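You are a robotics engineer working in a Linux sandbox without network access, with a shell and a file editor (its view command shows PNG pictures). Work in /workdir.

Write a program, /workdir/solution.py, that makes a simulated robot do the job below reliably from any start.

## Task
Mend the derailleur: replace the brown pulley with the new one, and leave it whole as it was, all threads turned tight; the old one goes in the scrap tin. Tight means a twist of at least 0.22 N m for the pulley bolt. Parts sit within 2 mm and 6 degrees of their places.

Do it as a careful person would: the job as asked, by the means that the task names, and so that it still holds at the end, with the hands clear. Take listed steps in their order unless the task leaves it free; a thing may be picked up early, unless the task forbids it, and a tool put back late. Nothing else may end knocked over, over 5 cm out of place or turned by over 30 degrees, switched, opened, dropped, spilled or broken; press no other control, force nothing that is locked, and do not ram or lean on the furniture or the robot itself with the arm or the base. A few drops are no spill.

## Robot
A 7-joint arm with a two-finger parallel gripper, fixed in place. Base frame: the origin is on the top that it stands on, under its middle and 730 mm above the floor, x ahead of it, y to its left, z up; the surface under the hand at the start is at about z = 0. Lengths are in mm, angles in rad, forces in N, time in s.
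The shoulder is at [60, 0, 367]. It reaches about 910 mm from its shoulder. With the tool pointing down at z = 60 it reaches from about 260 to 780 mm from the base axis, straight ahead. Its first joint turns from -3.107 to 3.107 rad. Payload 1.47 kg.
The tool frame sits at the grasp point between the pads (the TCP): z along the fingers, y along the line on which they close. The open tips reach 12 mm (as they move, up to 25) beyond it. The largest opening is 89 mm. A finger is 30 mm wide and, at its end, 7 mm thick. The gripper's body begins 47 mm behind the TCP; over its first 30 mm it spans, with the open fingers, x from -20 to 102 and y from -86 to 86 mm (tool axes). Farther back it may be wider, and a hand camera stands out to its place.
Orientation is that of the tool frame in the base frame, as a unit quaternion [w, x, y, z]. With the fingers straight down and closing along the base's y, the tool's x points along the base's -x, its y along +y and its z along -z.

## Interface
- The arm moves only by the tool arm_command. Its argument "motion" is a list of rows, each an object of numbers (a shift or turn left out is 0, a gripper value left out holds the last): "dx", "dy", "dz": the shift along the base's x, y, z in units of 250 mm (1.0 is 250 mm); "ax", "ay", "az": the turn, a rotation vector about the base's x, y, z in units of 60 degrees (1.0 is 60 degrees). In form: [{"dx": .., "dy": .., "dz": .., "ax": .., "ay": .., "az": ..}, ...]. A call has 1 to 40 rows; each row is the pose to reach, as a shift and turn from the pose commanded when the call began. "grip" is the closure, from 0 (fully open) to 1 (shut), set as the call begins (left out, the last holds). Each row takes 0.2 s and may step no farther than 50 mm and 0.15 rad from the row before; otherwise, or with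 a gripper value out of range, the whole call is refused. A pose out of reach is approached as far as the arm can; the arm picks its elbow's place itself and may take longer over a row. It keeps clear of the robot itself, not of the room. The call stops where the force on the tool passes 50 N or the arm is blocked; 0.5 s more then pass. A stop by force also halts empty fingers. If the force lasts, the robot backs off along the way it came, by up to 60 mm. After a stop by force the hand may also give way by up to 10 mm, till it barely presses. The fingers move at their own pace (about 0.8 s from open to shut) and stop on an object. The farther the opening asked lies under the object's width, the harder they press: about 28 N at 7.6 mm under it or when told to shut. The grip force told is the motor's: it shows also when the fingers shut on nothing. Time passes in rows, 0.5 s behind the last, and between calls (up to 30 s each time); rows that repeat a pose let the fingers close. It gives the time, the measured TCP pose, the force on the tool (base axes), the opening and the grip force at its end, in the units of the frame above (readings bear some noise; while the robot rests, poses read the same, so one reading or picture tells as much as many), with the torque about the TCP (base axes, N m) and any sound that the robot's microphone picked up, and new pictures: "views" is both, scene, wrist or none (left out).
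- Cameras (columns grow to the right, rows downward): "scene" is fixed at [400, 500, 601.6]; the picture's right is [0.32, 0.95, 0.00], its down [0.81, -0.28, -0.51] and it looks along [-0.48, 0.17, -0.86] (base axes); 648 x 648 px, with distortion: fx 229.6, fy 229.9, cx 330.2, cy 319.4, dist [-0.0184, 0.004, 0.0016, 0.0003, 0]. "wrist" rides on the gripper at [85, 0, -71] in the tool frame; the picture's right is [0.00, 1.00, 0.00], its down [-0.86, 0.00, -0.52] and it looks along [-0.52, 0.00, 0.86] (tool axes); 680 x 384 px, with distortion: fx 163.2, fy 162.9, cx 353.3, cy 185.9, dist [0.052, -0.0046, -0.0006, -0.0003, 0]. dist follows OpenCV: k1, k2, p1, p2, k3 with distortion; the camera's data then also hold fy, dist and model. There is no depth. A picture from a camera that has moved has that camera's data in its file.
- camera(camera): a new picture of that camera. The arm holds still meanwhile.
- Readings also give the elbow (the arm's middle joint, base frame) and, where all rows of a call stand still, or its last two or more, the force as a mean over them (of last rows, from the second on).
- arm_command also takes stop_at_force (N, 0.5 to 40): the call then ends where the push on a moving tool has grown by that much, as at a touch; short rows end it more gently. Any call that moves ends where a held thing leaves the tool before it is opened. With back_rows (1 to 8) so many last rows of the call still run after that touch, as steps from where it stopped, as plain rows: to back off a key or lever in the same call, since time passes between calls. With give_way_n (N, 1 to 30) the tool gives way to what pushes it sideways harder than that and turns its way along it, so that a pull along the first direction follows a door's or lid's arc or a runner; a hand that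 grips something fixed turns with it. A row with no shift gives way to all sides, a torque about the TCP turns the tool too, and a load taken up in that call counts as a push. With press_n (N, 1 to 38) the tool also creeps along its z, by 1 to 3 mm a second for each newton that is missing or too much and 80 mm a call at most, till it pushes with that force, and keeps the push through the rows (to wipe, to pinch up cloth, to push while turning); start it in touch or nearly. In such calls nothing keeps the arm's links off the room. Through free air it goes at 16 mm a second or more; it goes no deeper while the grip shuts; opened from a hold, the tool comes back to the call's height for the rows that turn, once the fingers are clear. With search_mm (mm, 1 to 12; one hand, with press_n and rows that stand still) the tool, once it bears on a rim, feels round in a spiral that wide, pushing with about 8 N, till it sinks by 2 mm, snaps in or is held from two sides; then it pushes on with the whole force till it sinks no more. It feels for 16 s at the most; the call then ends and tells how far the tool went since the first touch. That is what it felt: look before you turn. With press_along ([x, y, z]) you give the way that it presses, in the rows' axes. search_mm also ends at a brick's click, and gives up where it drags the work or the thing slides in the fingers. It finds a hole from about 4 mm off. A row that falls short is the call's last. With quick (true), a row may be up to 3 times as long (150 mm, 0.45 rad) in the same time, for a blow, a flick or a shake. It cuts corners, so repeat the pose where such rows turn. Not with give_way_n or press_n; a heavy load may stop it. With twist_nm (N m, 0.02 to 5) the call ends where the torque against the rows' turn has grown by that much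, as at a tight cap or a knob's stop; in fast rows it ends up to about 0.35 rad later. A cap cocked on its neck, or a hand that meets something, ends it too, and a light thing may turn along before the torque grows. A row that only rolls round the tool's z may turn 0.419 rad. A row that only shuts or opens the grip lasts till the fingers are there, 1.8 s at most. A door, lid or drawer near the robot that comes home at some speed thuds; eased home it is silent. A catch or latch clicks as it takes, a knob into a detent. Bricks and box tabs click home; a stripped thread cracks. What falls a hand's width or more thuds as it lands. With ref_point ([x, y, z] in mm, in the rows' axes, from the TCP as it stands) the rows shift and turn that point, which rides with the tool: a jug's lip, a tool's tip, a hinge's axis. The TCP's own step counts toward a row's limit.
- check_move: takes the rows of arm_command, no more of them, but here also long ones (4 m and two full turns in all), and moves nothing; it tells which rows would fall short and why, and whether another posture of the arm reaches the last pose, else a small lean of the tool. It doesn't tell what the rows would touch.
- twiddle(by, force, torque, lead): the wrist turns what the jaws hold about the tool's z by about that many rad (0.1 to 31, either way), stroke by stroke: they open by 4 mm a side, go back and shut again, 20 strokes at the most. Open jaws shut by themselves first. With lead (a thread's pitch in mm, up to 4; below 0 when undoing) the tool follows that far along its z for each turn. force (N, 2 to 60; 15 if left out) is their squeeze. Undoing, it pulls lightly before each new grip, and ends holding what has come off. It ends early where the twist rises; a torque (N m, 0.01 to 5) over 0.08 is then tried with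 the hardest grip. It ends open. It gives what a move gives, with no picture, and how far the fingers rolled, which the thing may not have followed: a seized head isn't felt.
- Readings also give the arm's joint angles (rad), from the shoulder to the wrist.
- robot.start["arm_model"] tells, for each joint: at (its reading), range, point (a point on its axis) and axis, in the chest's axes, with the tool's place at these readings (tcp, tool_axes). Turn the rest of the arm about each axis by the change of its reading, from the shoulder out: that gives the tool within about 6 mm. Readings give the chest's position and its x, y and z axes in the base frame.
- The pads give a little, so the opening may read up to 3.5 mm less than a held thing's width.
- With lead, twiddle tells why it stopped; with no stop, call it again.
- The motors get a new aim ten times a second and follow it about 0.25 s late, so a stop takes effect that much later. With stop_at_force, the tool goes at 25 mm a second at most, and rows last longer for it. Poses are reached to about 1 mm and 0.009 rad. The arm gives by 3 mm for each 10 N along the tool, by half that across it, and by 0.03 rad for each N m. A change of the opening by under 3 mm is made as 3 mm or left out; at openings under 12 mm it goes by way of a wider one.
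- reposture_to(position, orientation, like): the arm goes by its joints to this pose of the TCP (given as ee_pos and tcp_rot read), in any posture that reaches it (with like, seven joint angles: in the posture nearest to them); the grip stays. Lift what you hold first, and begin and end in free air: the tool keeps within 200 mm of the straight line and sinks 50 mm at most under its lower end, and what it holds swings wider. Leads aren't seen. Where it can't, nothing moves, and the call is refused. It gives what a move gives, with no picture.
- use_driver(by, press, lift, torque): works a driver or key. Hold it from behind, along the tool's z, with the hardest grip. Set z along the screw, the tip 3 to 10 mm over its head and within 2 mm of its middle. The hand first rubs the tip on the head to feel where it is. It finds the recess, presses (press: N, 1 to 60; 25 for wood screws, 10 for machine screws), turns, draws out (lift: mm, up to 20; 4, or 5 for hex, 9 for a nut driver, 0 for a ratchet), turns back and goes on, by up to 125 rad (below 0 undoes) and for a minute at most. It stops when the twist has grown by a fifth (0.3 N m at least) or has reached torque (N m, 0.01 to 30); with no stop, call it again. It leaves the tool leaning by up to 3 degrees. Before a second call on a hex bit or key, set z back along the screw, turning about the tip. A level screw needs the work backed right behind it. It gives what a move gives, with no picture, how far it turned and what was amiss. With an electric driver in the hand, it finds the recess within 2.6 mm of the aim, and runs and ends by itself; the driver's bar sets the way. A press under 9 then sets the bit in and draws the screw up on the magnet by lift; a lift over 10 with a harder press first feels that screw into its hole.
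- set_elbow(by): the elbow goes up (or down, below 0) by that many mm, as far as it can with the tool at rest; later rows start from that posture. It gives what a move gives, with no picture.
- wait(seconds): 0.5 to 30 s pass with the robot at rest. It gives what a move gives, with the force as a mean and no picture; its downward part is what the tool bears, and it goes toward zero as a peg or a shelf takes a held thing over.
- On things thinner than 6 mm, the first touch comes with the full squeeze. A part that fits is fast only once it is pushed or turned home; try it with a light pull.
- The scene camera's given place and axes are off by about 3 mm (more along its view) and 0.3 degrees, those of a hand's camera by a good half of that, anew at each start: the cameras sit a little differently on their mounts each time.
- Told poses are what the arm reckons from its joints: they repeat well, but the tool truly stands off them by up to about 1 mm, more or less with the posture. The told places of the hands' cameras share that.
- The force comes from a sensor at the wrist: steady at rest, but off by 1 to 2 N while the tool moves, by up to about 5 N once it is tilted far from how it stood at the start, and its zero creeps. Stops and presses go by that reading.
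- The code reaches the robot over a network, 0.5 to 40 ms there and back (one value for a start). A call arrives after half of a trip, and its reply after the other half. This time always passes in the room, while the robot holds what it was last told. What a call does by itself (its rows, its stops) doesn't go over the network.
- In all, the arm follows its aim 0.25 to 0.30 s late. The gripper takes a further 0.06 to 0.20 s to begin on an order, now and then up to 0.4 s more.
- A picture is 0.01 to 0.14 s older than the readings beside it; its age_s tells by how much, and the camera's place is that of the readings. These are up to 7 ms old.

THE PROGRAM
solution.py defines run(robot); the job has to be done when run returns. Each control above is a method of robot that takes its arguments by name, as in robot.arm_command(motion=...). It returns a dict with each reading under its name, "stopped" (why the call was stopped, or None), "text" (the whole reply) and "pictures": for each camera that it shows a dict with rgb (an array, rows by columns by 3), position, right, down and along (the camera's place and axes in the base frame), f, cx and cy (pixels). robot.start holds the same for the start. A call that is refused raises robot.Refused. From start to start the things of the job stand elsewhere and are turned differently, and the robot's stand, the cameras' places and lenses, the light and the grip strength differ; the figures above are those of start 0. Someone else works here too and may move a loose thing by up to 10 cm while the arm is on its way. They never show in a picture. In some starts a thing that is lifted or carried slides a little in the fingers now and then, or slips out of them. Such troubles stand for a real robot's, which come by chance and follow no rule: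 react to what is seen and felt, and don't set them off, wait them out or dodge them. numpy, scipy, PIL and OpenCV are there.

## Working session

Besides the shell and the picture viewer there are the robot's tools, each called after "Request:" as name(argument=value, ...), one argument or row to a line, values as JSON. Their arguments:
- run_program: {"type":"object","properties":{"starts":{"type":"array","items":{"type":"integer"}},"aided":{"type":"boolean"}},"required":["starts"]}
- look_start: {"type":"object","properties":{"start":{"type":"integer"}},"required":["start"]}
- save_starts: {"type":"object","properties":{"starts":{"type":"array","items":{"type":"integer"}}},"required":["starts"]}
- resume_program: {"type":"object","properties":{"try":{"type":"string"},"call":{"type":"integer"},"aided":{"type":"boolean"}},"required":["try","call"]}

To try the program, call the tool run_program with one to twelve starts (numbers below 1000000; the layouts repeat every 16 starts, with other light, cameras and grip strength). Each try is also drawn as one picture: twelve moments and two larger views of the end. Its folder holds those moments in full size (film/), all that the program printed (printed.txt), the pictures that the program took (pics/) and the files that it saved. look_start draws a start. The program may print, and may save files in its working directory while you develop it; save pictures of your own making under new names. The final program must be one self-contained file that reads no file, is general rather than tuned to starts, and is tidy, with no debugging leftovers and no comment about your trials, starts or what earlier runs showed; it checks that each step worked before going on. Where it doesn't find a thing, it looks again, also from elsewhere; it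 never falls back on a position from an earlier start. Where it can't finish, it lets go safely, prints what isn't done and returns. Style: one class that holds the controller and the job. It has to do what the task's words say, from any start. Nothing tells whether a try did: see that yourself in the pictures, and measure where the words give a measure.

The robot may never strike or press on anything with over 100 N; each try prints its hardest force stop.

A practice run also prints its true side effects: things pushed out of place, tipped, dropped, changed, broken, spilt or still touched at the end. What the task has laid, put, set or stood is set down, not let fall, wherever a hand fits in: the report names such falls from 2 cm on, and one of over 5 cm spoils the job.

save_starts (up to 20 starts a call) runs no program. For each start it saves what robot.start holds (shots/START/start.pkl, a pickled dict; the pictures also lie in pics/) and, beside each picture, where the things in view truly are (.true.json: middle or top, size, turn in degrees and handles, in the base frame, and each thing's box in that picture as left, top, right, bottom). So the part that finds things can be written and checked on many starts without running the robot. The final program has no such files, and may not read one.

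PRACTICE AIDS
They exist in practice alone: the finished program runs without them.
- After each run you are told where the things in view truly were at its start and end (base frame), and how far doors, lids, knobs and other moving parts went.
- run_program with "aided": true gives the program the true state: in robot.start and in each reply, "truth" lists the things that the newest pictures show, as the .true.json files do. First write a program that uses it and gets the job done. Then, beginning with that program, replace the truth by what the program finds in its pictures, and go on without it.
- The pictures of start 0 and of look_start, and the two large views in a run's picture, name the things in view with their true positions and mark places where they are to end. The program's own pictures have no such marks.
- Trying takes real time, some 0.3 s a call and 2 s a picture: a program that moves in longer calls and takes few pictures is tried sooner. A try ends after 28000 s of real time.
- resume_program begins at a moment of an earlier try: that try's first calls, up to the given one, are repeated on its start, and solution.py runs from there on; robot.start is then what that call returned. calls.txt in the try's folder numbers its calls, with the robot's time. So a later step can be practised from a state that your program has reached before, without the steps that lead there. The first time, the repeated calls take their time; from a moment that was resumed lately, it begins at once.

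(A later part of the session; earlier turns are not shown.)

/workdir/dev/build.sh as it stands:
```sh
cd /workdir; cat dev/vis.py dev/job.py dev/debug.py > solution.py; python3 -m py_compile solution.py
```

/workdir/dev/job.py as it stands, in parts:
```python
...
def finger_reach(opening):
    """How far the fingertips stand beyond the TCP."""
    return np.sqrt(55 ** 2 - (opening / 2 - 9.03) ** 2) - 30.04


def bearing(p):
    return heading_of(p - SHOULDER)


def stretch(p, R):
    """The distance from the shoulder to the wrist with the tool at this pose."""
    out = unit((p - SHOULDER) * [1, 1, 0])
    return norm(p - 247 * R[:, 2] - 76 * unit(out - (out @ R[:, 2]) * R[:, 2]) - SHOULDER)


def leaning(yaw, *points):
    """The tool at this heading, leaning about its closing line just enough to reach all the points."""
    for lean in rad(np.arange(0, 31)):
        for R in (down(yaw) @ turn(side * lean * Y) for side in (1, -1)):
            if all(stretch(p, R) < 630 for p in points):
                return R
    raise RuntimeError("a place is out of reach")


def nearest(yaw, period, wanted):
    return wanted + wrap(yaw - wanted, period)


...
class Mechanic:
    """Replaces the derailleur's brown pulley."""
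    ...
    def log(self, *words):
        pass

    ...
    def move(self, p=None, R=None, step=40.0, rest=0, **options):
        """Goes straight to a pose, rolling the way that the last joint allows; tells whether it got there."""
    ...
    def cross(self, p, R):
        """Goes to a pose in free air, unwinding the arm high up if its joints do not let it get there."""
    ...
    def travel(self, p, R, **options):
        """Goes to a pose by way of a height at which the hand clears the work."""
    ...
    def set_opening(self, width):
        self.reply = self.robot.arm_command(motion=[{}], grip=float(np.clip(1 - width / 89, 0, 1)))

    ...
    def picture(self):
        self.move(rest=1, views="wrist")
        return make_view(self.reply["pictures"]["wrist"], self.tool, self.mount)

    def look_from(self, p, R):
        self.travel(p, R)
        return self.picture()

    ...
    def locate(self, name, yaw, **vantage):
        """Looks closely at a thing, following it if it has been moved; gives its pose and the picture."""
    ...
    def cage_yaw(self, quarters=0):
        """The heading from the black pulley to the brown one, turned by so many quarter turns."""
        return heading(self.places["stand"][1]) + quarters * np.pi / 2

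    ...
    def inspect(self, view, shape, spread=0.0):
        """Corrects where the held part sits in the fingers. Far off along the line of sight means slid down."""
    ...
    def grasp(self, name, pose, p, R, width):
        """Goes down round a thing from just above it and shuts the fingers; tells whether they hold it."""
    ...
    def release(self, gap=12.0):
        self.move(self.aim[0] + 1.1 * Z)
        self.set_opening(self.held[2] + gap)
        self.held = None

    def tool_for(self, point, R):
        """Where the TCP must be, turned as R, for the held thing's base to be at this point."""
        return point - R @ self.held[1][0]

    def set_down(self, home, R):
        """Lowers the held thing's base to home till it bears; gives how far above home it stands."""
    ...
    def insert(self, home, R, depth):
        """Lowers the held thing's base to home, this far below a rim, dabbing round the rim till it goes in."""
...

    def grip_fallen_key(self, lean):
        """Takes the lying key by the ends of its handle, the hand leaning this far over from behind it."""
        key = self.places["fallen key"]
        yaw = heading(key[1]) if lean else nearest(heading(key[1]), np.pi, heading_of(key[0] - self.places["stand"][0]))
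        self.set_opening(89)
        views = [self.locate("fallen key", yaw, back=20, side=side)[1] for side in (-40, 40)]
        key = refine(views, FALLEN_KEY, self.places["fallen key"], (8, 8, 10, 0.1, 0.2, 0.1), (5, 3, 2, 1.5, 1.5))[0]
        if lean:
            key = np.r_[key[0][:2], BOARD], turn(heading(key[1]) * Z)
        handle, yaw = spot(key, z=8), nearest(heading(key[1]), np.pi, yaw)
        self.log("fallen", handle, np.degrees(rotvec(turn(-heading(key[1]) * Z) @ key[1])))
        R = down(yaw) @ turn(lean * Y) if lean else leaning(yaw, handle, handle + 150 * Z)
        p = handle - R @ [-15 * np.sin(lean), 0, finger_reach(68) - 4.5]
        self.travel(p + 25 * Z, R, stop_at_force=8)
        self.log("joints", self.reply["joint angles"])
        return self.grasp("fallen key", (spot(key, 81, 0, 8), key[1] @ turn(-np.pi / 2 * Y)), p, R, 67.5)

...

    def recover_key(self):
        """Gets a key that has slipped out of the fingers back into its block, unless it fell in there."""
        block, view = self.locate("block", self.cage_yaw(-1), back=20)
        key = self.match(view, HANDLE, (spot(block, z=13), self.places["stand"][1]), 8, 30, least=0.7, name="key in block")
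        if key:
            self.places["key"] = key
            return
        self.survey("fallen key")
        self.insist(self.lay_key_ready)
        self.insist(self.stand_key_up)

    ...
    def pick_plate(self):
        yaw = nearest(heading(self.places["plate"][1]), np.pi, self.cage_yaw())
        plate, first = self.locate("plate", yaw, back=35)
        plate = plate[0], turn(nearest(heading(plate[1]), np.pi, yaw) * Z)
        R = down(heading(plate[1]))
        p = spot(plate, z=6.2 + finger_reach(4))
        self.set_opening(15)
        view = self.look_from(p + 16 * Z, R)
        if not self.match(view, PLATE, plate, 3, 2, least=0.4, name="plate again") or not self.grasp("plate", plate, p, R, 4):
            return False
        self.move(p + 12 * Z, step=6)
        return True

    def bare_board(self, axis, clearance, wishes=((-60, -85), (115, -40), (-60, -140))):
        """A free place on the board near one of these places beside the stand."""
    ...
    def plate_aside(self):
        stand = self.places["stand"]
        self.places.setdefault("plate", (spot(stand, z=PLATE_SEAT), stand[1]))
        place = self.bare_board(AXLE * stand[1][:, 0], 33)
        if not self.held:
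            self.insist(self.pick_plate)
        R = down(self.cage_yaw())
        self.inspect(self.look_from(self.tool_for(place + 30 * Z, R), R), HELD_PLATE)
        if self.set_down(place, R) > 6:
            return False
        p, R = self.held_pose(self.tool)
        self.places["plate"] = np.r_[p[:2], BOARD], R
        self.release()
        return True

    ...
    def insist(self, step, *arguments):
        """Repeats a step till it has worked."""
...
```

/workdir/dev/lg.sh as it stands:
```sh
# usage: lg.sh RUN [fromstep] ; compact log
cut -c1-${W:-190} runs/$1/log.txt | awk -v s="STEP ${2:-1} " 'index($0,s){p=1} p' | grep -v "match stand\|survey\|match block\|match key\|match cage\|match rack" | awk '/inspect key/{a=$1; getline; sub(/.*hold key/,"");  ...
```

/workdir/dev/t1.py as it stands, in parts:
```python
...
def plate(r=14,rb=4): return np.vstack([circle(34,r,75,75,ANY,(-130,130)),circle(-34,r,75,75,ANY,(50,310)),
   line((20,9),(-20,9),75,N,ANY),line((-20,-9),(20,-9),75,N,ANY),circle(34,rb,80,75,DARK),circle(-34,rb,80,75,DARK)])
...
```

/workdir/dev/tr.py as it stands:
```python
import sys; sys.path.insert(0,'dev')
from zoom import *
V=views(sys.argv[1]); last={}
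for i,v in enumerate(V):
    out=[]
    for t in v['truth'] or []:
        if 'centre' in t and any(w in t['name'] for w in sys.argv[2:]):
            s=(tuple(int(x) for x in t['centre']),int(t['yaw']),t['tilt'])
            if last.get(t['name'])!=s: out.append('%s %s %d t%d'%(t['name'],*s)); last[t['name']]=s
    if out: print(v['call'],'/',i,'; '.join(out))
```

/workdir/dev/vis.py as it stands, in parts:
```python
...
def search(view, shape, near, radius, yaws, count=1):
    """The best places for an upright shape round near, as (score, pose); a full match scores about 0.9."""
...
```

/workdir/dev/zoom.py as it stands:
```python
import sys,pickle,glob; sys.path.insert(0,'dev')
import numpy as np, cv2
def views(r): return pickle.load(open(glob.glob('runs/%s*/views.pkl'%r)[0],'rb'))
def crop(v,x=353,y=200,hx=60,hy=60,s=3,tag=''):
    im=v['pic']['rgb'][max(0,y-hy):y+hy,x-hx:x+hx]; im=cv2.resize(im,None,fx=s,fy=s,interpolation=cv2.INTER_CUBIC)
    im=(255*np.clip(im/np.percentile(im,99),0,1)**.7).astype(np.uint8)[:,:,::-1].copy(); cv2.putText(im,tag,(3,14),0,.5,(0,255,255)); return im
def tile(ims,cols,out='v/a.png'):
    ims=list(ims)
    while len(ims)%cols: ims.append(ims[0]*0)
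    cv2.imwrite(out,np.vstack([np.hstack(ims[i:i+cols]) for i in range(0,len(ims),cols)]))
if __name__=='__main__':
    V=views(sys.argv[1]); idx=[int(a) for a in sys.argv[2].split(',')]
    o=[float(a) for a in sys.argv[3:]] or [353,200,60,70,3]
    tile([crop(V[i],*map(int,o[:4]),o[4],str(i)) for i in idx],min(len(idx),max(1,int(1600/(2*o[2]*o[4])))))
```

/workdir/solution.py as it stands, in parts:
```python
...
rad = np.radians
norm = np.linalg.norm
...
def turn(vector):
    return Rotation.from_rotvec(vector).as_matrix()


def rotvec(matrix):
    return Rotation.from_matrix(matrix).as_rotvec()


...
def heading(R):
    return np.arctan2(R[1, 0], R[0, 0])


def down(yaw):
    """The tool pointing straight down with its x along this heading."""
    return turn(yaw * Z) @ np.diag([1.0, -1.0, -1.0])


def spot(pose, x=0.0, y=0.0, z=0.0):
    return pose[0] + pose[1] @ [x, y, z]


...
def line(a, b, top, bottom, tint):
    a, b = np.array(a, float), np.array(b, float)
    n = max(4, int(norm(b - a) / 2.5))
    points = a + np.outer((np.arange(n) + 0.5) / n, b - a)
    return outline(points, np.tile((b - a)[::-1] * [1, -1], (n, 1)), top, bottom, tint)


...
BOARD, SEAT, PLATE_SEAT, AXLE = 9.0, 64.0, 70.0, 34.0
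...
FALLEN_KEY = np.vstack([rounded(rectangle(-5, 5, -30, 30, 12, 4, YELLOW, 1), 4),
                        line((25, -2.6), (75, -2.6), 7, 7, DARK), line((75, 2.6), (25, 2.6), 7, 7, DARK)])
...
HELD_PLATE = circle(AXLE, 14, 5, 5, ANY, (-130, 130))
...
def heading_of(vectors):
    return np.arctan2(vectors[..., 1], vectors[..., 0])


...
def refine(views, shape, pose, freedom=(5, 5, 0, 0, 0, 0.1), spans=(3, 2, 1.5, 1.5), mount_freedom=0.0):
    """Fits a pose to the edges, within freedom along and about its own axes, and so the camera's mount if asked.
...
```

View /workdir/v/a.png

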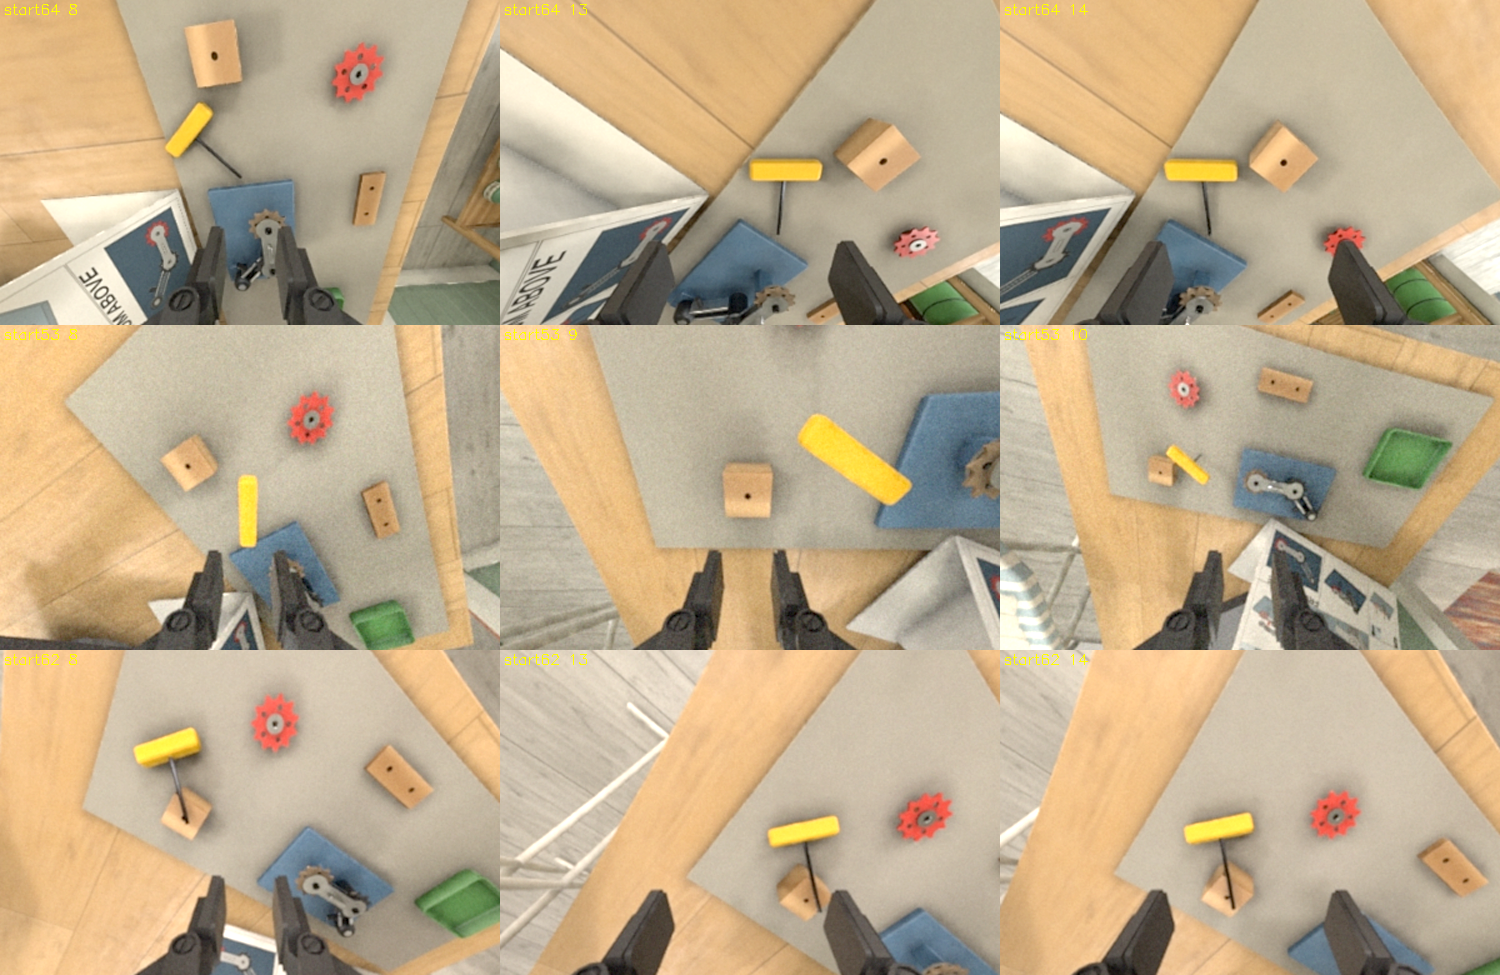

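```bash
cd /workdir; python3 - <<'EOF'
s=open('dev/job.py').read()
i=s.index('    def grip_fallen_key'); j=s.index('    def recover_key')
s=s[:i]+'''    def locate_fallen_key(self, yaw):
        """The lying key's pose from two close views, with its height, in case it rests on something."""
        views = [self.locate("fallen key", yaw, back=20, side=side)[1] for side in (-40, 40)]
        key = refine(views, FALLEN_KEY, self.places["fallen key"], (8, 8, 10, 0.02, 0.2, 0.1), (5, 3, 2, 1.5, 1.5))[0]
        self.log("fallen", key[0], np.degrees(rotvec(turn(-heading(key[1]) * Z) @ key[1])))
        return key[0], turn(heading(key[1]) * Z)

    def grip_shaft(self):
        key = self.places["fallen key"]
        yaw = nearest(heading(key[1]), np.pi, heading_of(key[0] - self.places["stand"][0]))
        key = self.locate_fallen_key(yaw)
        shaft = spot(key, 30, 0, 8)
        R = leaning(nearest(heading(key[1]), np.pi, yaw), shaft + 20 * Z, shaft + 150 * Z)
        p = shaft - (finger_reach(4) - 4.5) * R[:, 2]
        self.set_opening(20)
        self.travel(p + 15 * Z, R, stop_at_force=8)
        return self.grasp("fallen key", (spot(key, 81, 0, 8), key[1] @ turn(-np.pi / 2 * Y)), p, R, 4.2)

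    def lay_key_ready(self):
        """Moves the lying key to where the leaning hand has room behind it."""
        stand = self.places["stand"]
        place = self.bare_board(40 * stand[1][:, 0], 26, ((-70, -95),))
        if not self.held:
            self.insist(self.grip_shaft)
        R = stand[1] @ turn(-np.pi / 2 * Y) @ self.held[1][1].T
        tip = spot((place, stand[1]), 50, 0, 8)
        self.travel(self.tool_for(tip + 40 * Z, R), R)
        self.set_down(tip, R)
        self.places["fallen key"] = spot((place, stand[1]), -31), stand[1]
        self.release(20)
        return True

    def grip_handle_ends(self):
        """Takes the key that lies flat with the pads' lower corners, the hand leaning over from behind it."""
        p, R = self.locate_fallen_key(heading(self.places["fallen key"][1]))
        key, R = (np.r_[p[:2], BOARD], R), down(heading(R)) @ turn(np.pi / 4 * Y)
        p = spot(key, z=8) - R @ [-10.6, 0, finger_reach(68) - 4.5]
        self.set_opening(84)
        self.travel(p + 25 * Z, R, stop_at_force=8)
        self.log("joints", self.reply["joint angles"])
        return self.grasp("fallen key", (spot(key, 81, 0, 8), key[1] @ turn(-np.pi / 2 * Y)), p, R, 68.3)

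    def stand_key_up(self):
        """Picks the key with the hand leaning one way and sets it in its block with the hand leaning the other."""
        block, _ = self.locate("block", self.cage_yaw(), back=45, side=45)
        if not self.held:
            self.insist(self.grip_handle_ends)
        R = turn(self.cage_yaw(1) * Z) @ self.held[1][1].T
        self.travel(self.tool_for(spot(block, z=44 + 16), R), R)
        self.log("joints", self.reply["joint angles"])
        if not self.insert(spot(block, z=13), R, 31):
            return False
        self.places["key"] = spot(block, z=13), self.places["stand"][1]
        self.release(21)
        self.move(self.aim[0] + 150 * Z)
        self.cross(self.aim[0], down(self.cage_yaw()))
        return True

'''+s[j:]
open('dev/job.py','w').write(s)
EOF
cat > dev/exp.py <<'EOF'


def _exp(self):
    self.insist(self.prepare)
    self.log("=== STEP 1 x")
    rng = np.random.default_rng(int(abs(self.places["stand"][0][0]) * 10))
    for k in range(2):
        self.insist(self.take_key)
        stand = self.places["stand"]
        R = down(self.cage_yaw(-rng.uniform(0, 1)))
        goal = spot(stand, rng.uniform(0, 60), rng.uniform(-150, -60), 192)
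        self.move(goal, R, step=rng.uniform(12, 30), grip=0.7)
        self.held = None
        self.picture()
        self.log("=== dropped")
        try:
            self.insist(self.return_key)
        except RuntimeError as e:
            self.log("FAILED", e)
            break
    self.picture()


Mechanic.work = _exp
EOF
cat > dev/rk.sh <<'EOF'
for d in runs/$1_*; do echo "== $d"; sed -n '/dropped/,$p' $d/log.txt | grep -v "STOP arm_command stopped in row [0-9]*: the force\|match\|hold\|inspect\|bare\|key lean\|grasp key\|^  \|SOUND" | cut -c1-125 | awk '/dab/{n++; l=$0; next} n{print n" dabs: "l; n=0} {print} END{if(n)print n" dabs: "l}' | head -${N:-26}; done
EOF
sh dev/build.sh; cat dev/exp.py >> solution.py
```

```text
(no output)
```

Request:
run_program(
  starts=[64,53,62],
  aided=true,
)

```text
start 64: the program ran to its end; ended at 231 s after 142 calls; force stops 0; side effects: none; picture: runs/031_start64/film.png
truly, at the start (base frame, mm): black pulley middle [232.0, 489.0, 68.0], turned 135.0 degrees; new pulley middle [159.0, 704.0, 23.0], turned 135.0 degrees; cage plate middle [208.0, 513.0, 77.0], turned 135.0 degrees; pulley bolt middle [232.0, 489.0, 70.0], turned 135.0 degrees; pulley bolt middle [184.0, 537.0, 70.0], turned 135.0 degrees; brown pulley middle [184.0, 537.0, 68.0], turned 135.0 degrees; scrap tin top [421.0, 414.0, 13.0], turned 135.0 degrees; clamped derailleur middle [214.0, 483.0, 38.0], turned 135.0 degrees; derailleur leaflet middle [153.0, 257.0, 133.0], turned 133.0 degrees; scrap tin middle [421.0, 414.0, 21.0], turned 135.0 degrees; repair board middle [237.0, 541.0, 22.0], turned 135.0 degrees; tee handle hex key middle [47.0, 634.0, 58.0], turned 135.0 degrees
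truly, at the end (base frame, mm): black pulley middle [232.0, 489.0, 68.0], turned 135.0 degrees; new pulley middle [156.0, 638.0, 13.0], turned 80.0 degrees; cage plate middle [208.0, 513.0, 77.0], turned 135.0 degrees; pulley bolt middle [232.0, 489.0, 70.0], turned 135.0 degrees; pulley bolt middle [184.0, 537.0, 70.0], turned 135.0 degrees; brown pulley middle [184.0, 537.0, 68.0], turned 135.0 degrees; scrap tin top [421.0, 414.0, 13.0], turned 135.0 degrees; tee handle hex key middle [46.0, 633.0, 58.0], turned 135.0 degrees; repair board middle [237.0, 541.0, 22.0], turned 135.0 degrees; clamped derailleur middle [214.0, 483.0, 38.0], turned 135.0 degrees; derailleur leaflet middle [153.0, 257.0, 133.0], turned 133.0 degrees; scrap tin middle [421.0, 414.0, 21.0], turned 135.0 degrees

start 53: the program ran to its end; ended at 325 s after 197 calls; force stops 0; side effects: none; picture: runs/031_start53/film.png
truly, at the start (base frame, mm): black pulley middle [339.0, 383.0, 68.0], turned 135.0 degrees; new pulley middle [265.0, 598.0, 23.0], turned 135.0 degrees; cage plate middle [315.0, 407.0, 77.0], turned 135.0 degrees; pulley bolt middle [339.0, 383.0, 70.0], turned 135.0 degrees; pulley bolt middle [291.0, 431.0, 70.0], turned 135.0 degrees; brown pulley middle [291.0, 431.0, 68.0], turned 135.0 degrees; scrap tin top [527.0, 308.0, 13.0], turned 135.0 degrees; scrap tin middle [527.0, 308.0, 21.0], turned 135.0 degrees; derailleur leaflet middle [265.0, 95.0, 137.0], turned 114.0 degrees; clamped derailleur middle [320.0, 377.0, 38.0], turned 135.0 degrees; repair board middle [343.0, 435.0, 22.0], turned 135.0 degrees
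truly, at the end (base frame, mm): black pulley middle [339.0, 383.0, 68.0], turned 135.0 degrees; new pulley middle [232.0, 587.0, 13.0], turned 96.0 degrees; cage plate middle [315.0, 407.0, 77.0], turned 135.0 degrees; pulley bolt middle [291.0, 431.0, 70.0], turned 135.0 degrees; brown pulley middle [291.0, 431.0, 68.0], turned 135.0 degrees; scrap tin top [527.0, 308.0, 13.0], turned 135.0 degrees; tee handle hex key middle [151.0, 527.0, 58.0], turned 135.0 degrees; repair board middle [343.0, 435.0, 22.0], turned 135.0 degrees; clamped derailleur middle [320.0, 377.0, 38.0], turned 135.0 degrees; derailleur leaflet middle [265.0, 95.0, 137.0], turned 114.0 degrees; scrap tin middle [527.0, 308.0, 21.0], turned 135.0 degrees

start 62: the program ran to its end; ended at 224 s after 130 calls; force stops 0; side effects: none; picture: runs/031_start62/film.png
truly, at the start (base frame, mm): black pulley middle [268.0, 524.0, 68.0], turned 135.0 degrees; new pulley middle [194.0, 739.0, 23.0], turned 135.0 degrees; cage plate middle [244.0, 548.0, 77.0], turned 135.0 degrees; pulley bolt middle [268.0, 524.0, 70.0], turned 135.0 degrees; pulley bolt middle [220.0, 572.0, 70.0], turned 135.0 degrees; brown pulley middle [220.0, 572.0, 68.0], turned 135.0 degrees; scrap tin top [456.0, 449.0, 13.0], turned 135.0 degrees; derailleur leaflet middle [155.0, 269.0, 133.0], turned 145.0 degrees; scrap tin middle [456.0, 449.0, 21.0], turned 135.0 degrees
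truly, at the end (base frame, mm): black pulley middle [268.0, 524.0, 68.0], turned 135.0 degrees; new pulley middle [209.0, 732.0, 20.0], turned 118.0 degrees; cage plate middle [244.0, 548.0, 77.0], turned 135.0 degrees; pulley bolt middle [268.0, 524.0, 70.0], turned 135.0 degrees; pulley bolt middle [220.0, 572.0, 70.0], turned 135.0 degrees; brown pulley middle [220.0, 572.0, 68.0], turned 135.0 degrees; scrap tin top [456.0, 449.0, 13.0], turned 135.0 degrees; tee handle hex key middle [140.0, 707.0, 17.0], turned 107.0 degrees; repair board middle [272.0, 576.0, 22.0], turned 135.0 degrees; clamped derailleur middle [249.0, 518.0, 38.0], turned 135.0 degrees; scrap tin middle [456.0, 449.0, 21.0], turned 135.0 degrees; derailleur leaflet middle [155.0, 269.0, 133.0], turned 145.0 degrees
```

```bash
cd /workdir; sh dev/rk.sh 031
```

```text
== runs/031_start53
30/8 === dropped
38/11 survey fallen key 0.90 [243.9 566.5 9.00]
46/14 fallen [242.6 564.4 10.1] [0.48 -10.3 0.04]
51/14 grasp fallen key [0.44 -0.54 -0.68] [-0.56 -0.04 0.22] 4.30 [-0.70 0.10 -0.10] 25.80
56/14 set down fallen key [-0.02 0.41 0.67] [-2.20 -1.20 3.70]
65/17 fallen [453.6 402.6 9.54] [-0.19 -2.34 -0.00]
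68/17 joints [-0.05 1.10 0.73 1.65 0.13 0.84 -2.02]
70/17 grasp fallen key [-0.14 0.03 -0.32] [-0.14 0.03 -0.12] 67.90 [-0.20 -0.20 0.70] 28.00
73/17 joints [0.89 0.45 0.67 2.30 -1.90 0.74 -0.80]
2 dabs: 101/21 dab key [-0.10 0.32] [0.20 0.42 1.93] [0.00 -2.00 5.50]
116/24 === dropped
124/27 survey fallen key 0.94 [238.0 576.4 9.00]
132/30 fallen [241.7 574.4 7.68] [-3.13 -11.4 -0.31]
137/30 grasp fallen key [-1.48 1.19 2.31] [-0.28 1.69 2.21] 4.30 [-0.70 0.60 3.20] 25.90
142/30 set down fallen key [0.23 -0.01 -1.42] [-0.50 0.00 2.10]
151/33 fallen [454.7 405.5 9.71] [-0.29 -1.08 -0.00]
154/33 joints [-0.09 1.18 0.81 1.60 -0.02 0.89 -1.95]
156/33 grasp fallen key [-0.09 0.08 0.08] [-0.09 -0.02 0.18] 67.90 [-0.50 0.20 0.20] 27.80
159/33 joints [0.82 0.47 0.74 2.31 -1.90 0.78 -0.82]
4 dabs: 193/37 dab key [0.66 -0.25] [0.16 -0.15 1.40] [-0.50 -0.90 2.60]
== runs/031_start62
30/8 === dropped
38/11 survey fallen key 0.98 [168.4 717.1 9.00]
46/14 fallen [167.6 716.3 9.20] [-0.46 -15.3 -0.06]
51/14 grasp fallen key [-0.22 -0.33 0.21] [0.88 0.57 0.61] 4.40 [2.10 1.30 0.00] 17.80
56/14 set down fallen key [-0.97 0.83 -0.30] [-1.10 -1.50 3.50]
65/17 fallen [381.1 544.9 8.96] [0.10 -2.07 0.00]
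68/17 joints [0.24 1.20 0.78 1.52 0.09 0.69 -1.79]
70/17 grasp fallen key [-0.26 -0.52 -0.42] [0.14 -0.12 -0.22] 68.00 [0.10 -0.10 1.00] 20.30
73/17 joints [1.37 0.74 0.39 1.75 -1.58 0.79 -1.06]
2 dabs: 100/21 dab key [-0.59 -0.06] [-0.19 -0.16 0.97] [-0.10 -1.60 3.40]
115/24 === dropped
123/27 survey fallen key 0.92 [175.7 719.0 9.00]
129/29 FAILED a place is out of reach
== runs/031_start64
30/8 === dropped
38/11 survey fallen key 0.96 [134.8 682.5 9.00]
46/14 fallen [135.3 682.4 7.92] [-0.08 -4.69 -0.00]
51/14 grasp fallen key [0.02 0.14 0.07] [0.02 0.14 -0.13] 4.40 [0.00 0.50 0.20] 25.90
56/14 set down fallen key [-0.26 -0.22 -1.28] [-0.40 0.10 1.90]
65/17 fallen [347.4 508.2 8.90] [-0.14 -2.22 -0.00]
68/17 joints [0.21 1.05 0.72 1.76 0.29 0.59 -1.95]
70/17 grasp fallen key [-0.09 -0.15 0.08] [0.11 -0.25 0.08] 68.00 [0.10 -0.30 0.70] 28.00
73/17 joints [1.42 0.65 0.39 1.88 -1.57 0.81 -0.97]
2 dabs: 101/21 dab key [0.22 0.20] [0.32 0.70 1.11] [-0.20 -2.40 5.70]
116/24 === dropped
1 dabs: 138/29 dab key [0.35 0.19] [-0.35 0.09 1.30] [0.20 -1.00 3.00]
```

```bash
cd /workdir; python3 - <<'EOF'
s=open('dev/job.py').read()
def rep(a,b,n=1):
    global s
    assert s.count(a)==n,(a,s.count(a))
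    s=s.replace(a,b)
i=s.index('def leaning'); j=s.index('def nearest')
s=s[:i]+'''def leaning(yaw, *points):
    """The tool at this heading, leaning just enough to reach all the points, if possible about its closing line."""
    closing, across = down(yaw)[:, 1], down(bearing(points[0]))[:, 1]
    for axis in (closing * np.copysign(1, closing @ across), across):
        for lean in rad(np.arange(0, 31)):
            R = turn(lean * axis) @ down(yaw)
            if all(stretch(p, R) < 630 for p in points):
                return R
    raise RuntimeError("a place is out of reach")


'''+s[j:]
rep('''        R = down(heading(plate[1]))
        p = spot(plate, z=6.2 + finger_reach(4))
''','''        R = leaning(heading(plate[1]), plate[0] + 30 * Z, plate[0] + 130 * Z)
        p = spot(plate, z=6.2 + 15 * abs(R[2, 0])) - finger_reach(4) * R[:, 2]
''')
rep('''        R = down(self.cage_yaw())
        self.inspect(self.look_from(self.tool_for(place + 30 * Z, R), R), HELD_PLATE)''','''        R = stand[1] @ self.held[1][1].T
        self.inspect(self.look_from(self.tool_for(place + 30 * Z, R), R), HELD_PLATE)''')
rep('''        plate, first = self.locate("plate", yaw, back=35)''','''        plate, _ = self.locate("plate", yaw, back=35)''')
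open('dev/job.py','w').write(s)
EOF
cat > dev/exp.py <<'EOF'


_move = Mechanic.move
_plan = {}


def _dropping(self, p=None, R=None, step=40.0, rest=0, **options):
    if not _plan and "stand" in self.places:
        x, y = self.places["stand"][0][:2]
        _plan.update({"plate": 2, "new pulley": 2} if x < 225 else {"bolt": 2} if x < 260 else {"old pulley": 2, "plate": 4})
    name = self.held and self.held[0]
    if name in _plan and p is not None and norm((p - self.aim[0])[:2]) > 25 and self.aim[0][2] > 110:
        _plan[name] -= 2
        if _plan[name] == 0:
            self.log("=== dropped", name)
            _move(self, self.aim[0] + (p - self.aim[0]) * 0.35)
            return _move(self, p, R, 25, rest, grip=float(1 - (self.held[2] + 14) / 89))
    return _move(self, p, R, step, rest, **options)


Mechanic.move = _dropping
EOF
sh dev/build.sh; cat dev/exp.py >> solution.py; python3 - <<'EOF'
import numpy as np, solution as S
for yaw,p in ((45,(194,739,30)),(135,(194,739,30)),(165,(175,730,150)),(75,(194,739,30)),(255,(194,739,30))):
    R=S.leaning(np.radians(yaw),np.array(p,float)); print(yaw,R[:,2].round(2),round(np.degrees(S.heading(R))))
EOF
```

```text
45 [ 0.22  0.22 -0.95] 45
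135 [ 0.04  0.24 -0.97] 136
165 [ 0.02  0.14 -0.99] 165
75 [ 0.06  0.23 -0.97] 75
255 [ 0.06  0.23 -0.97] -105
```

Request:
run_program(
  starts=[64,53,62],
  aided=true,
)

```text
start 64: the program ran to its end; ended at 875 s after 274 calls; force stops 0; side effects: none; picture: runs/032_start64/film.png
truly, at the start (base frame, mm): black pulley middle [232.0, 489.0, 68.0], turned 135.0 degrees; new pulley middle [159.0, 704.0, 23.0], turned 135.0 degrees; cage plate middle [208.0, 513.0, 77.0], turned 135.0 degrees; pulley bolt middle [232.0, 489.0, 70.0], turned 135.0 degrees; pulley bolt middle [184.0, 537.0, 70.0], turned 135.0 degrees; brown pulley middle [184.0, 537.0, 68.0], turned 135.0 degrees; scrap tin top [421.0, 414.0, 13.0], turned 135.0 degrees; clamped derailleur middle [214.0, 483.0, 38.0], turned 135.0 degrees; derailleur leaflet middle [153.0, 257.0, 133.0], turned 133.0 degrees; scrap tin middle [421.0, 414.0, 21.0], turned 135.0 degrees; repair board middle [237.0, 541.0, 22.0], turned 135.0 degrees; tee handle hex key middle [47.0, 634.0, 58.0], turned 135.0 degrees
truly, at the end (base frame, mm): black pulley middle [254.0, 528.0, 26.0], turned -146.0 degrees; new pulley middle [159.0, 704.0, 23.0], turned 135.0 degrees; cage plate middle [263.0, 535.0, 20.0], turned 135.0 degrees; pulley bolt middle [308.0, 612.0, 19.0], turned 89.0 degrees; pulley bolt middle [279.0, 642.0, 19.0], turned 75.0 degrees; brown pulley middle [184.0, 538.0, 68.0], turned 133.0 degrees; clamped derailleur middle [214.0, 484.0, 38.0], turned 135.0 degrees; repair board middle [237.0, 541.0, 22.0], turned 135.0 degrees; tee handle hex key middle [45.0, 633.0, 58.0], turned 135.0 degrees; scrap tin middle [421.0, 414.0, 21.0], turned 135.0 degrees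; derailleur leaflet middle [153.0, 257.0, 133.0], turned 133.0 degrees
the plate slipped out of the fingers
Stopped: pick plate does not work
Not done: take the plate off; put the brown pulley in the tin; fit the new pulley; put the plate back; insert the brown pulley's bolt; run in the brown pulley's bolt; insert the black pulley's bolt; run in the black pulley's bolt; tighten the brown pulley's bolt; tighten the black pulley's bolt; put the key back

start 53: the program ran to its end; ended at 301 s after 121 calls; force stops 0; side effects: none; picture: runs/032_start53/film.png
truly, at the start (base frame, mm): black pulley middle [339.0, 383.0, 68.0], turned 135.0 degrees; new pulley middle [265.0, 598.0, 23.0], turned 135.0 degrees; cage plate middle [315.0, 407.0, 77.0], turned 135.0 degrees; pulley bolt middle [339.0, 383.0, 70.0], turned 135.0 degrees; pulley bolt middle [291.0, 431.0, 70.0], turned 135.0 degrees; brown pulley middle [291.0, 431.0, 68.0], turned 135.0 degrees; scrap tin top [527.0, 308.0, 13.0], turned 135.0 degrees; scrap tin middle [527.0, 308.0, 21.0], turned 135.0 degrees; derailleur leaflet middle [265.0, 95.0, 137.0], turned 114.0 degrees; clamped derailleur middle [320.0, 377.0, 38.0], turned 135.0 degrees; repair board middle [343.0, 435.0, 22.0], turned 135.0 degrees
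truly, at the end (base frame, mm): black pulley middle [339.0, 383.0, 68.0], turned 134.0 degrees; new pulley middle [265.0, 598.0, 23.0], turned 135.0 degrees; cage plate middle [315.0, 406.0, 77.0], turned 135.0 degrees; pulley bolt middle [339.0, 383.0, 70.0], turned 168.0 degrees; pulley bolt middle [379.0, 538.0, 21.0], turned 47.0 degrees; brown pulley middle [291.0, 431.0, 68.0], turned 134.0 degrees; scrap tin top [527.0, 308.0, 13.0], turned 135.0 degrees; clamped derailleur middle [320.0, 377.0, 38.0], turned 135.0 degrees; repair board middle [343.0, 435.0, 22.0], turned 135.0 degrees; tee handle hex key middle [150.0, 527.0, 58.0], turned 134.0 degrees; scrap tin middle [527.0, 308.0, 21.0], turned 135.0 degrees; derailleur leaflet middle [265.0, 95.0, 137.0], turned 114.0 degrees
the bolt slipped out of the fingers
Stopped: bolt to rack does not work
Not done: take the brown pulley's bolt out; take the black pulley's bolt out; take the plate off; put the brown pulley in the tin; fit the new pulley; put the plate back; insert the brown pulley's bolt; run in the brown pulley's bolt; insert the black pulley's bolt; run in the black pulley's bolt; tighten the brown pulley's bolt; tighten the black pulley's bolt; put the key back

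start 62: the program ran to its end; ended at 306 s after 122 calls; force stops 0; side effects: none; picture: runs/032_start62/film.png
truly, at the start (base frame, mm): black pulley middle [268.0, 524.0, 68.0], turned 135.0 degrees; new pulley middle [194.0, 739.0, 23.0], turned 135.0 degrees; cage plate middle [244.0, 548.0, 77.0], turned 135.0 degrees; pulley bolt middle [268.0, 524.0, 70.0], turned 135.0 degrees; pulley bolt middle [220.0, 572.0, 70.0], turned 135.0 degrees; brown pulley middle [220.0, 572.0, 68.0], turned 135.0 degrees; scrap tin top [456.0, 449.0, 13.0], turned 135.0 degrees; derailleur leaflet middle [155.0, 269.0, 133.0], turned 145.0 degrees; scrap tin middle [456.0, 449.0, 21.0], turned 135.0 degrees
truly, at the end (base frame, mm): black pulley middle [268.0, 524.0, 68.0], turned 135.0 degrees; new pulley middle [194.0, 739.0, 23.0], turned 135.0 degrees; cage plate middle [244.0, 548.0, 77.0], turned 135.0 degrees; pulley bolt middle [268.0, 524.0, 70.0], turned 169.0 degrees; pulley bolt middle [259.0, 599.0, 12.0], turned -118.0 degrees; brown pulley middle [220.0, 572.0, 68.0], turned 133.0 degrees; scrap tin top [456.0, 449.0, 13.0], turned 135.0 degrees; clamped derailleur middle [249.0, 518.0, 38.0], turned 135.0 degrees; repair board middle [272.0, 576.0, 22.0], turned 135.0 degrees; tee handle hex key middle [80.0, 668.0, 58.0], turned 135.0 degrees; derailleur leaflet middle [155.0, 269.0, 133.0], turned 145.0 degrees; scrap tin middle [456.0, 449.0, 21.0], turned 135.0 degrees
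the bolt slipped out of the fingers
Stopped: bolt to rack does not work
Not done: take the brown pulley's bolt out; take the black pulley's bolt out; take the plate off; put the brown pulley in the tin; fit the new pulley; put the plate back; insert the brown pulley's bolt; run in the brown pulley's bolt; insert the black pulley's bolt; run in the black pulley's bolt; tighten the brown pulley's bolt; tighten the black pulley's bolt; put the key back
```

```bash
cd /workdir; python3 dev/sum.py 032; grep -H "SHORT\|reposture" runs/032*/log.txt | cut -c1-200; for s in 64 53 62; do echo == $s; grep -A9 "=== dropped" runs/032_start$s/log.txt | grep -v "match stand\|match cage" | cut -c1-130; done
```

```text
032_start53 F27.50 /2: k+5 /3: k+4 K1 /4: thud SLIP(bolt) R(bolt_to_rack) R(bolt_to_rack) R(bolt_to_rack) R(bolt_to_rack) R(bolt_to_rack)
032_start62 F19.70 /3: K1 /4: thud SLIP(bolt) R(bolt_to_rack) R(bolt_to_rack) R(bolt_to_rack) R(bolt_to_rack) R(bolt_to_rack)
032_start64 F27.50 /1: R(loosen) R(loosen) R(loosen) R(loosen) /2: R(loosen) /3: K1 /4: insp(0.96,-1.68) B1 /5: insp(0.24,-5.11) B2 /6: SLIP(plate) survey R(pick_plate) survey survey R(pick_plate) R(pick_plate) R(pick_plate) R(pick_plate) R(pick_plate)
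== 64
195/32 === dropped plate
197/32 SLIP the plate slipped out of the fingers [310.8 531.0 143.6]
200/34 bare board [310.9 530.8 9.00] [310.9 530.8 9.00]
202/35 match plate 0.39 0.39 [207.4 515.3] [-1.15 1.05] 0.00
208/37 survey plate 0.83 [253.5 523.9 19.0]
212/38 match plate 0.90 0.83 [253.7 523.2] [0.24 -0.74] 3.19
216/39 match plate again 0.65 0.65 [254.1 523.0] [0.43 -0.20] 0.29
217/39    STOP arm_command stopped in row 2: the force on the tool changed by as much as was aske [256.8 528.1 64.5] [0.40 1.10 1.
217/39 grasp stopped stopped in row 2: the force on the tool changed by as much as was asked; the commanded pose now lies on the r
217/39 RETRY pick_plate
== 53
== 62
98/15 === dropped bolt
100/15    SOUND heard: thud
100/15 SLIP the bolt slipped out of the fingers [312.5 673.0 149.9]
103/17 match rack 0.96 1.00 [328.6 661.5] [-0.22 -0.16] 0.57
105/18 match head 0.39 0.40 [220.3 571.8] [0.34 -0.41] 0.00
105/18 RETRY bolt_to_rack
107/19 match rack 0.97 1.00 [328.6 661.5] [0.04 0.02] 0.24
```

```bash
cd /workdir; W=150 sh dev/lg.sh 032_start53 4 | head -14; python3 dev/tr.py 032_start53 bolt | tail -5; echo; W=215 sh dev/lg.sh 032_start64 1 | grep -v "STOP arm_command stopped in row [0-9]*: the force" | sed -n '1,/STEP 3/p' | grep -v " key \[\|leave"; W=150 sh dev/lg.sh 032_start64 4 | grep "STEP\|inspect\|hold bolt\|dab\|twiddle" | head -22;  python3 dev/tr.py 032_start64 black plate | tail -8
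```

```text
83/13 === STEP 4 bolt_to_rack [1.00] t 142.60
87/15 match head 0.97 1.00 [291.7 430.7] [0.75 0.31] 0.00
92/15 grasp bolt [-0.20 -0.10 0.17] [-0.50 0.10 0.07] 8.60 [-1.10 1.00 -0.20] 27.70
92/15    hold bolt [0.31 0.36 36.4] [0.11 0.04 -0.04]
93/15 twiddle 217.20  36.40 [0.10 0.40 38.6] 14.40 -14.00
95/15 twiddle 268.00 it has come off its thread and is still held 36.10 [-0.60 0.80 42.7] 8.20 -13.09
95/15    hold bolt [0.87 -0.60 37.8] [-0.28 0.36 -0.00]
99/15    STOP arm_command stopped in row 28: the held thing left the tool [385.5 532.4 149.9] [-0.60 0.10 -0.40] 0.00
99/15    SOUND heard: thud
99/15 SLIP the bolt slipped out of the fingers [385.5 532.4 149.9]
104/18 match head 0.44 0.45 [290.9 429.9] [-0.08 -0.02] 0.00
104/18 RETRY bolt_to_rack
108/20 match head 0.39 0.45 [291.0 429.6] [0.04 -0.08] 0.00
108/20 RETRY bolt_to_rack
112 / 22 pulley bolt (339, 383, 70) 168 t0; pulley bolt (379, 538, 21) 47 t77
114 / 23 pulley bolt (339, 383, 70) 168 t0; pulley bolt (379, 538, 21) 47 t77
116 / 24 pulley bolt (339, 383, 70) 168 t0; pulley bolt (379, 538, 21) 47 t77
118 / 25 pulley bolt (339, 383, 70) 168 t0; pulley bolt (379, 538, 21) 47 t77
120 / 26 pulley bolt (339, 383, 70) 168 t0; pulley bolt (379, 538, 21) 47 t77

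18/5 === STEP 1 loosen [1.00] t 31.10
23/7 key lean [0.03 0.02 1.00] [48.1 634.1 94.4]
30/8 key  [-0.87 0.58 78.8] [-0.48 -0.28 -0.10]
33/9 key  [-0.87 0.58 79.2] [-0.48 -0.28 -0.10]
34/9 key on [184.7 536.7 0.00] [184.8 536.6 85.5]
35/9 drive 117.00 0.00 the bit has found no recess [190.4 540.5 81.4] [-0.03 -0.03 0.00] [-0.21 -1.00 -0.00]
38/9 RETRY loosen
40/10 key  [-1.07 0.65 79.3] [-0.53 -0.42 -0.10]
43/11 key  [-1.08 0.65 79.4] [-0.53 -0.42 -0.10]
44/11 key on [184.7 536.7 0.00] [184.3 537.1 84.6]
45/11 drive 151.50 0.00 the bit has found no recess [187.3 539.2 79.0] [-0.12 0.01 0.01] [0.29 -0.87 -0.00]
48/11 RETRY loosen
50/12 key  [-1.00 0.42 78.9] [-0.37 -0.37 -0.10]
53/13 key  [-1.00 0.42 79.3] [-0.37 -0.37 -0.10]
54/13 key on [184.9 537.1 0.00] [185.0 537.4 85.3]
55/13 drive 227.40 0.00 the bit has found no recess [190.8 537.6 74.4] [-0.04 0.05 0.01] [0.37 -0.84 -0.00]
58/13 RETRY loosen
60/14 key  [-0.94 0.79 78.8] [-0.64 -0.32 -0.10]
63/15 key  [-0.94 0.80 79.1] [-0.64 -0.32 -0.10]
64/15 key on [185.1 537.1 0.00] [185.3 537.2 85.2]
65/15 drive 303.50 0.00 the bit has found no recess [190.3 537.1 74.1] [-0.05 0.04 0.01] [0.26 -0.89 -0.00]
68/15 RETRY loosen
70/16 key  [-1.13 0.60 78.2] [-0.51 -0.46 -0.10]
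73/17 key  [-1.14 0.61 79.2] [-0.51 -0.46 -0.10]
74/17 key on [185.0 537.3 0.00] [184.8 537.4 85.1]
75/17 drive 326.10 0.00 the twist has grown [183.7 536.5 77.4] [-0.12 0.05 0.24] [0.22 0.43 -0.00]
86/17 twists [0.00 -0.02 -0.00 0.17 0.38 0.32 0.20 0.09 -0.00 0.01 0.01]
90/17 === STEP 2 loosen [-1.00] t 341.40
92/18 key  [-1.42 0.73 79.4] [-0.59 -0.66 -0.10]
95/19 key  [-1.41 0.72 79.0] [-0.59 -0.66 -0.10]
96/19 key on [233.1 489.2 0.00] [233.3 488.6 84.8]
97/19 drive 411.10 0.00 the bit has found no recess [239.6 491.5 73.4] [-0.12 0.05 0.00] [-0.51 -0.34 -0.00]
100/19 RETRY loosen
102/20 key  [-1.16 0.66 78.1] [-0.55 -0.49 -0.10]
105/21 key  [-1.17 0.67 78.8] [-0.55 -0.49 -0.10]
106/21 key on [233.3 489.6 0.00] [233.2 489.0 84.3]
107/21 drive 436.70 0.00 the twist has grown [231.8 489.0 75.8] [-0.12 -0.01 0.20] [0.62 -0.04 0.00]
117/21 twists [0.00 -0.01 -0.01 0.35 0.39 0.28 0.18 0.06 0.01 -0.00]
121/21 === STEP 3 return_key [] t 451.00
134/23 === STEP 4 bolt_to_rack [1.00] t 468.20
143/25    hold bolt [0.55 0.72 36.4] [-0.04 0.11 0.18]
144/25 twiddle 542.10  36.40 [-0.73 0.24 38.6] 14.30 -14.00
146/25 twiddle 594.10 it has come off its thread and is still held 36.60 [-0.53 0.14 45.7] 7.10 -13.27
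146/25    hold bolt [0.21 -0.33 38.3] [-0.32 0.18 -0.00]
152/26 inspect [0.49 0.72 0.81 0.72 0.44 0.36 0.37] 0.96 [0.46 -1.26 -1.68]
152/26    hold bolt [0.68 0.94 40.0] [-0.32 0.18 -0.00]
154/26 dab bolt [-0.17 0.59] [-0.07 0.49 0.04] [0.70 0.60 0.80]
156/26 === STEP 5 bolt_to_rack [-1.00] t 615.10
166/28    hold bolt [0.15 1.32 36.4] [0.04 -0.11 -0.11]
167/28 twiddle 687.60  36.40 [-0.60 0.21 38.9] 14.30 -14.00
169/28 twiddle 738.60 it has come off its thread and is still held 36.70 [-1.10 1.31 42.5] 8.20 -13.27
169/28    hold bolt [1.45 -1.52 38.4] [0.43 0.38 0.00]
175/29 inspect [-0.13 -0.43 -0.34 0.13 0.15 -0.06 -0.23] 0.24 [-0.04 -1.10 -5.11]
177/29 dab bolt [0.41 0.57] [0.11 0.57 7.73] [-0.20 0.30 1.00]
180/29 dab bolt [-0.99 0.17] [-0.89 0.47 4.33] [-0.30 1.40 0.50]
182/29 === STEP 6 plate_aside [] t 763.40
244 / 47 black pulley (254, 529, 26) -147 t171; cage plate (263, 534, 20) 135 t26
248 / 48 black pulley (253, 528, 26) -147 t172
252 / 49 black pulley (253, 528, 26) -147 t171
256 / 50 black pulley (254, 529, 26) -147 t173
260 / 51 black pulley (253, 528, 26) -146 t172
264 / 52 black pulley (254, 528, 26) -145 t172
268 / 53 cage plate (263, 535, 20) 135 t26
272 / 54 black pulley (253, 528, 26) -146 t172
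```

```bash
cd /workdir; python3 - <<'EOF'
import re,glob,numpy as np,collections
rows=[]
for f in sorted(glob.glob('runs/02[2-8]*/log.txt')+glob.glob('runs/032*/log.txt')):
    seq=[];step=None;t0=0
    for l in open(f):
        m=re.search(r'=== STEP (\d+) .* t (\S+)',l)
        if m: step=int(m[1]); seq=[]
        m=re.search(r'hold key \[(.*?)\]',l)
        if m: hold=np.array(m[1].split(),float)
        m=re.search(r'key on \[(.*?)\] \[(.*?)\]',l)
        if m: aim=np.array(m[2].split(),float)
        m=re.search(r'drive (\S+) (\S+) (.*?) \[(.*?)\]',l)
        if m:
            ok='twist' in m[3]; end=np.array(m[4].split(),float); seq.append((aim,hold,ok,end))
            if ok:
                for a,h,o,e in seq: rows.append((f[5:16],step,o,(a-end)[:2],a[2],h,e-a,end[2]))
c,s=np.cos(np.pi/4),np.sin(np.pi/4); T=np.array([[c,s],[s,-c]])
for o in (True,False):
    r=[x for x in rows if x[2]==o]; d=np.array([T@x[3] for x in r]); h=np.array([x[5] for x in r])
    print(o,len(r),'aim-final (tool xy)',d.mean(0).round(2),d.std(0).round(2),'hold',h.mean(0).round(2),h.std(0).round(2),'steps',collections.Counter(x[1] for x in r),'z',np.mean([x[7] for x in r]).round(1))
for x in rows:
    if not x[2]: print(x[0],x[1],(T@x[3]).round(1),x[5],'went',(T@x[6][:2]).round(1),x[6][2].round(1))
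EOF
```

```text
True 74 aim-final (tool xy) [ 0.09 -0.31] [0.77 0.68] hold [-0.32  0.25 79.33] [0.69 0.54 3.68] steps Counter({1: 20, 2: 20, 14: 16, 15: 16, None: 2}) z 77.5
False 15 aim-final (tool xy) [ 0.26 -0.41] [0.98 0.94] hold [-0.37  0.47 80.05] [0.66 0.53 2.68] steps Counter({1: 5, 14: 5, 15: 4, 2: 1}) z 77.2
024_start44 15 [ 0.2 -0.1] [-2.40e-01 -5.00e-02  8.46e+01] went [5.2 0.7] -4.7
024_start55 15 [-0.1 -1. ] [-0.55 -0.09 80.4 ] went [ 3.7 -1.3] 1.9
025_start59 15 [-0.6 -1.8] [ 1.32 -0.37 87.2 ] went [-0.9 -1.2] -4.1
025_start60 1 [-0.5 -0.4] [-0.55  1.21 76.9 ] went [ 1.5 -1.8] -2.6
025_start61 14 [-2.5 -2.1] [ 0.1  -0.53 83.  ] went [0.7 0.3] -3.7
025_start64 14 [ 0.4 -0.6] [ 0.4   1.32 77.7 ] went [ 1.8 -4.4] -4.2
025_start66 14 [ 0.6 -0.2] [ 0.14  0.98 79.  ] went [6.  0.5] -11.7
025_start66 14 [ 0.8 -0.3] [-0.32  0.23 79.2 ] went [4.8 2. ] -5.3
025_start67 15 [ 0.3 -1.6] [-0.2   0.75 79.  ] went [-0.4 -5.6] -5.2
025_start68 14 [-0.5 -1.2] [-0.4   0.36 77.8 ] went [0.1 1.8] -3.8
032_start64 1 [0.8 0.7] [-0.87  0.58 79.2 ] went [6.7 1.2] -4.1
032_start64 1 [ 0.8 -0. ] [-1.08  0.65 79.4 ] went [3.6 0.6] -5.6
032_start64 1 [1.6 0.3] [-1.    0.42 79.3 ] went [4.2 4. ] -10.9
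032_start64 1 [1.6 0.6] [-0.94  0.8  79.1 ] went [3.5 3.6] -11.1
032_start64 2 [0.8 1.3] [-1.41  0.72 79.  ] went [6.5 2.4] -11.4
```

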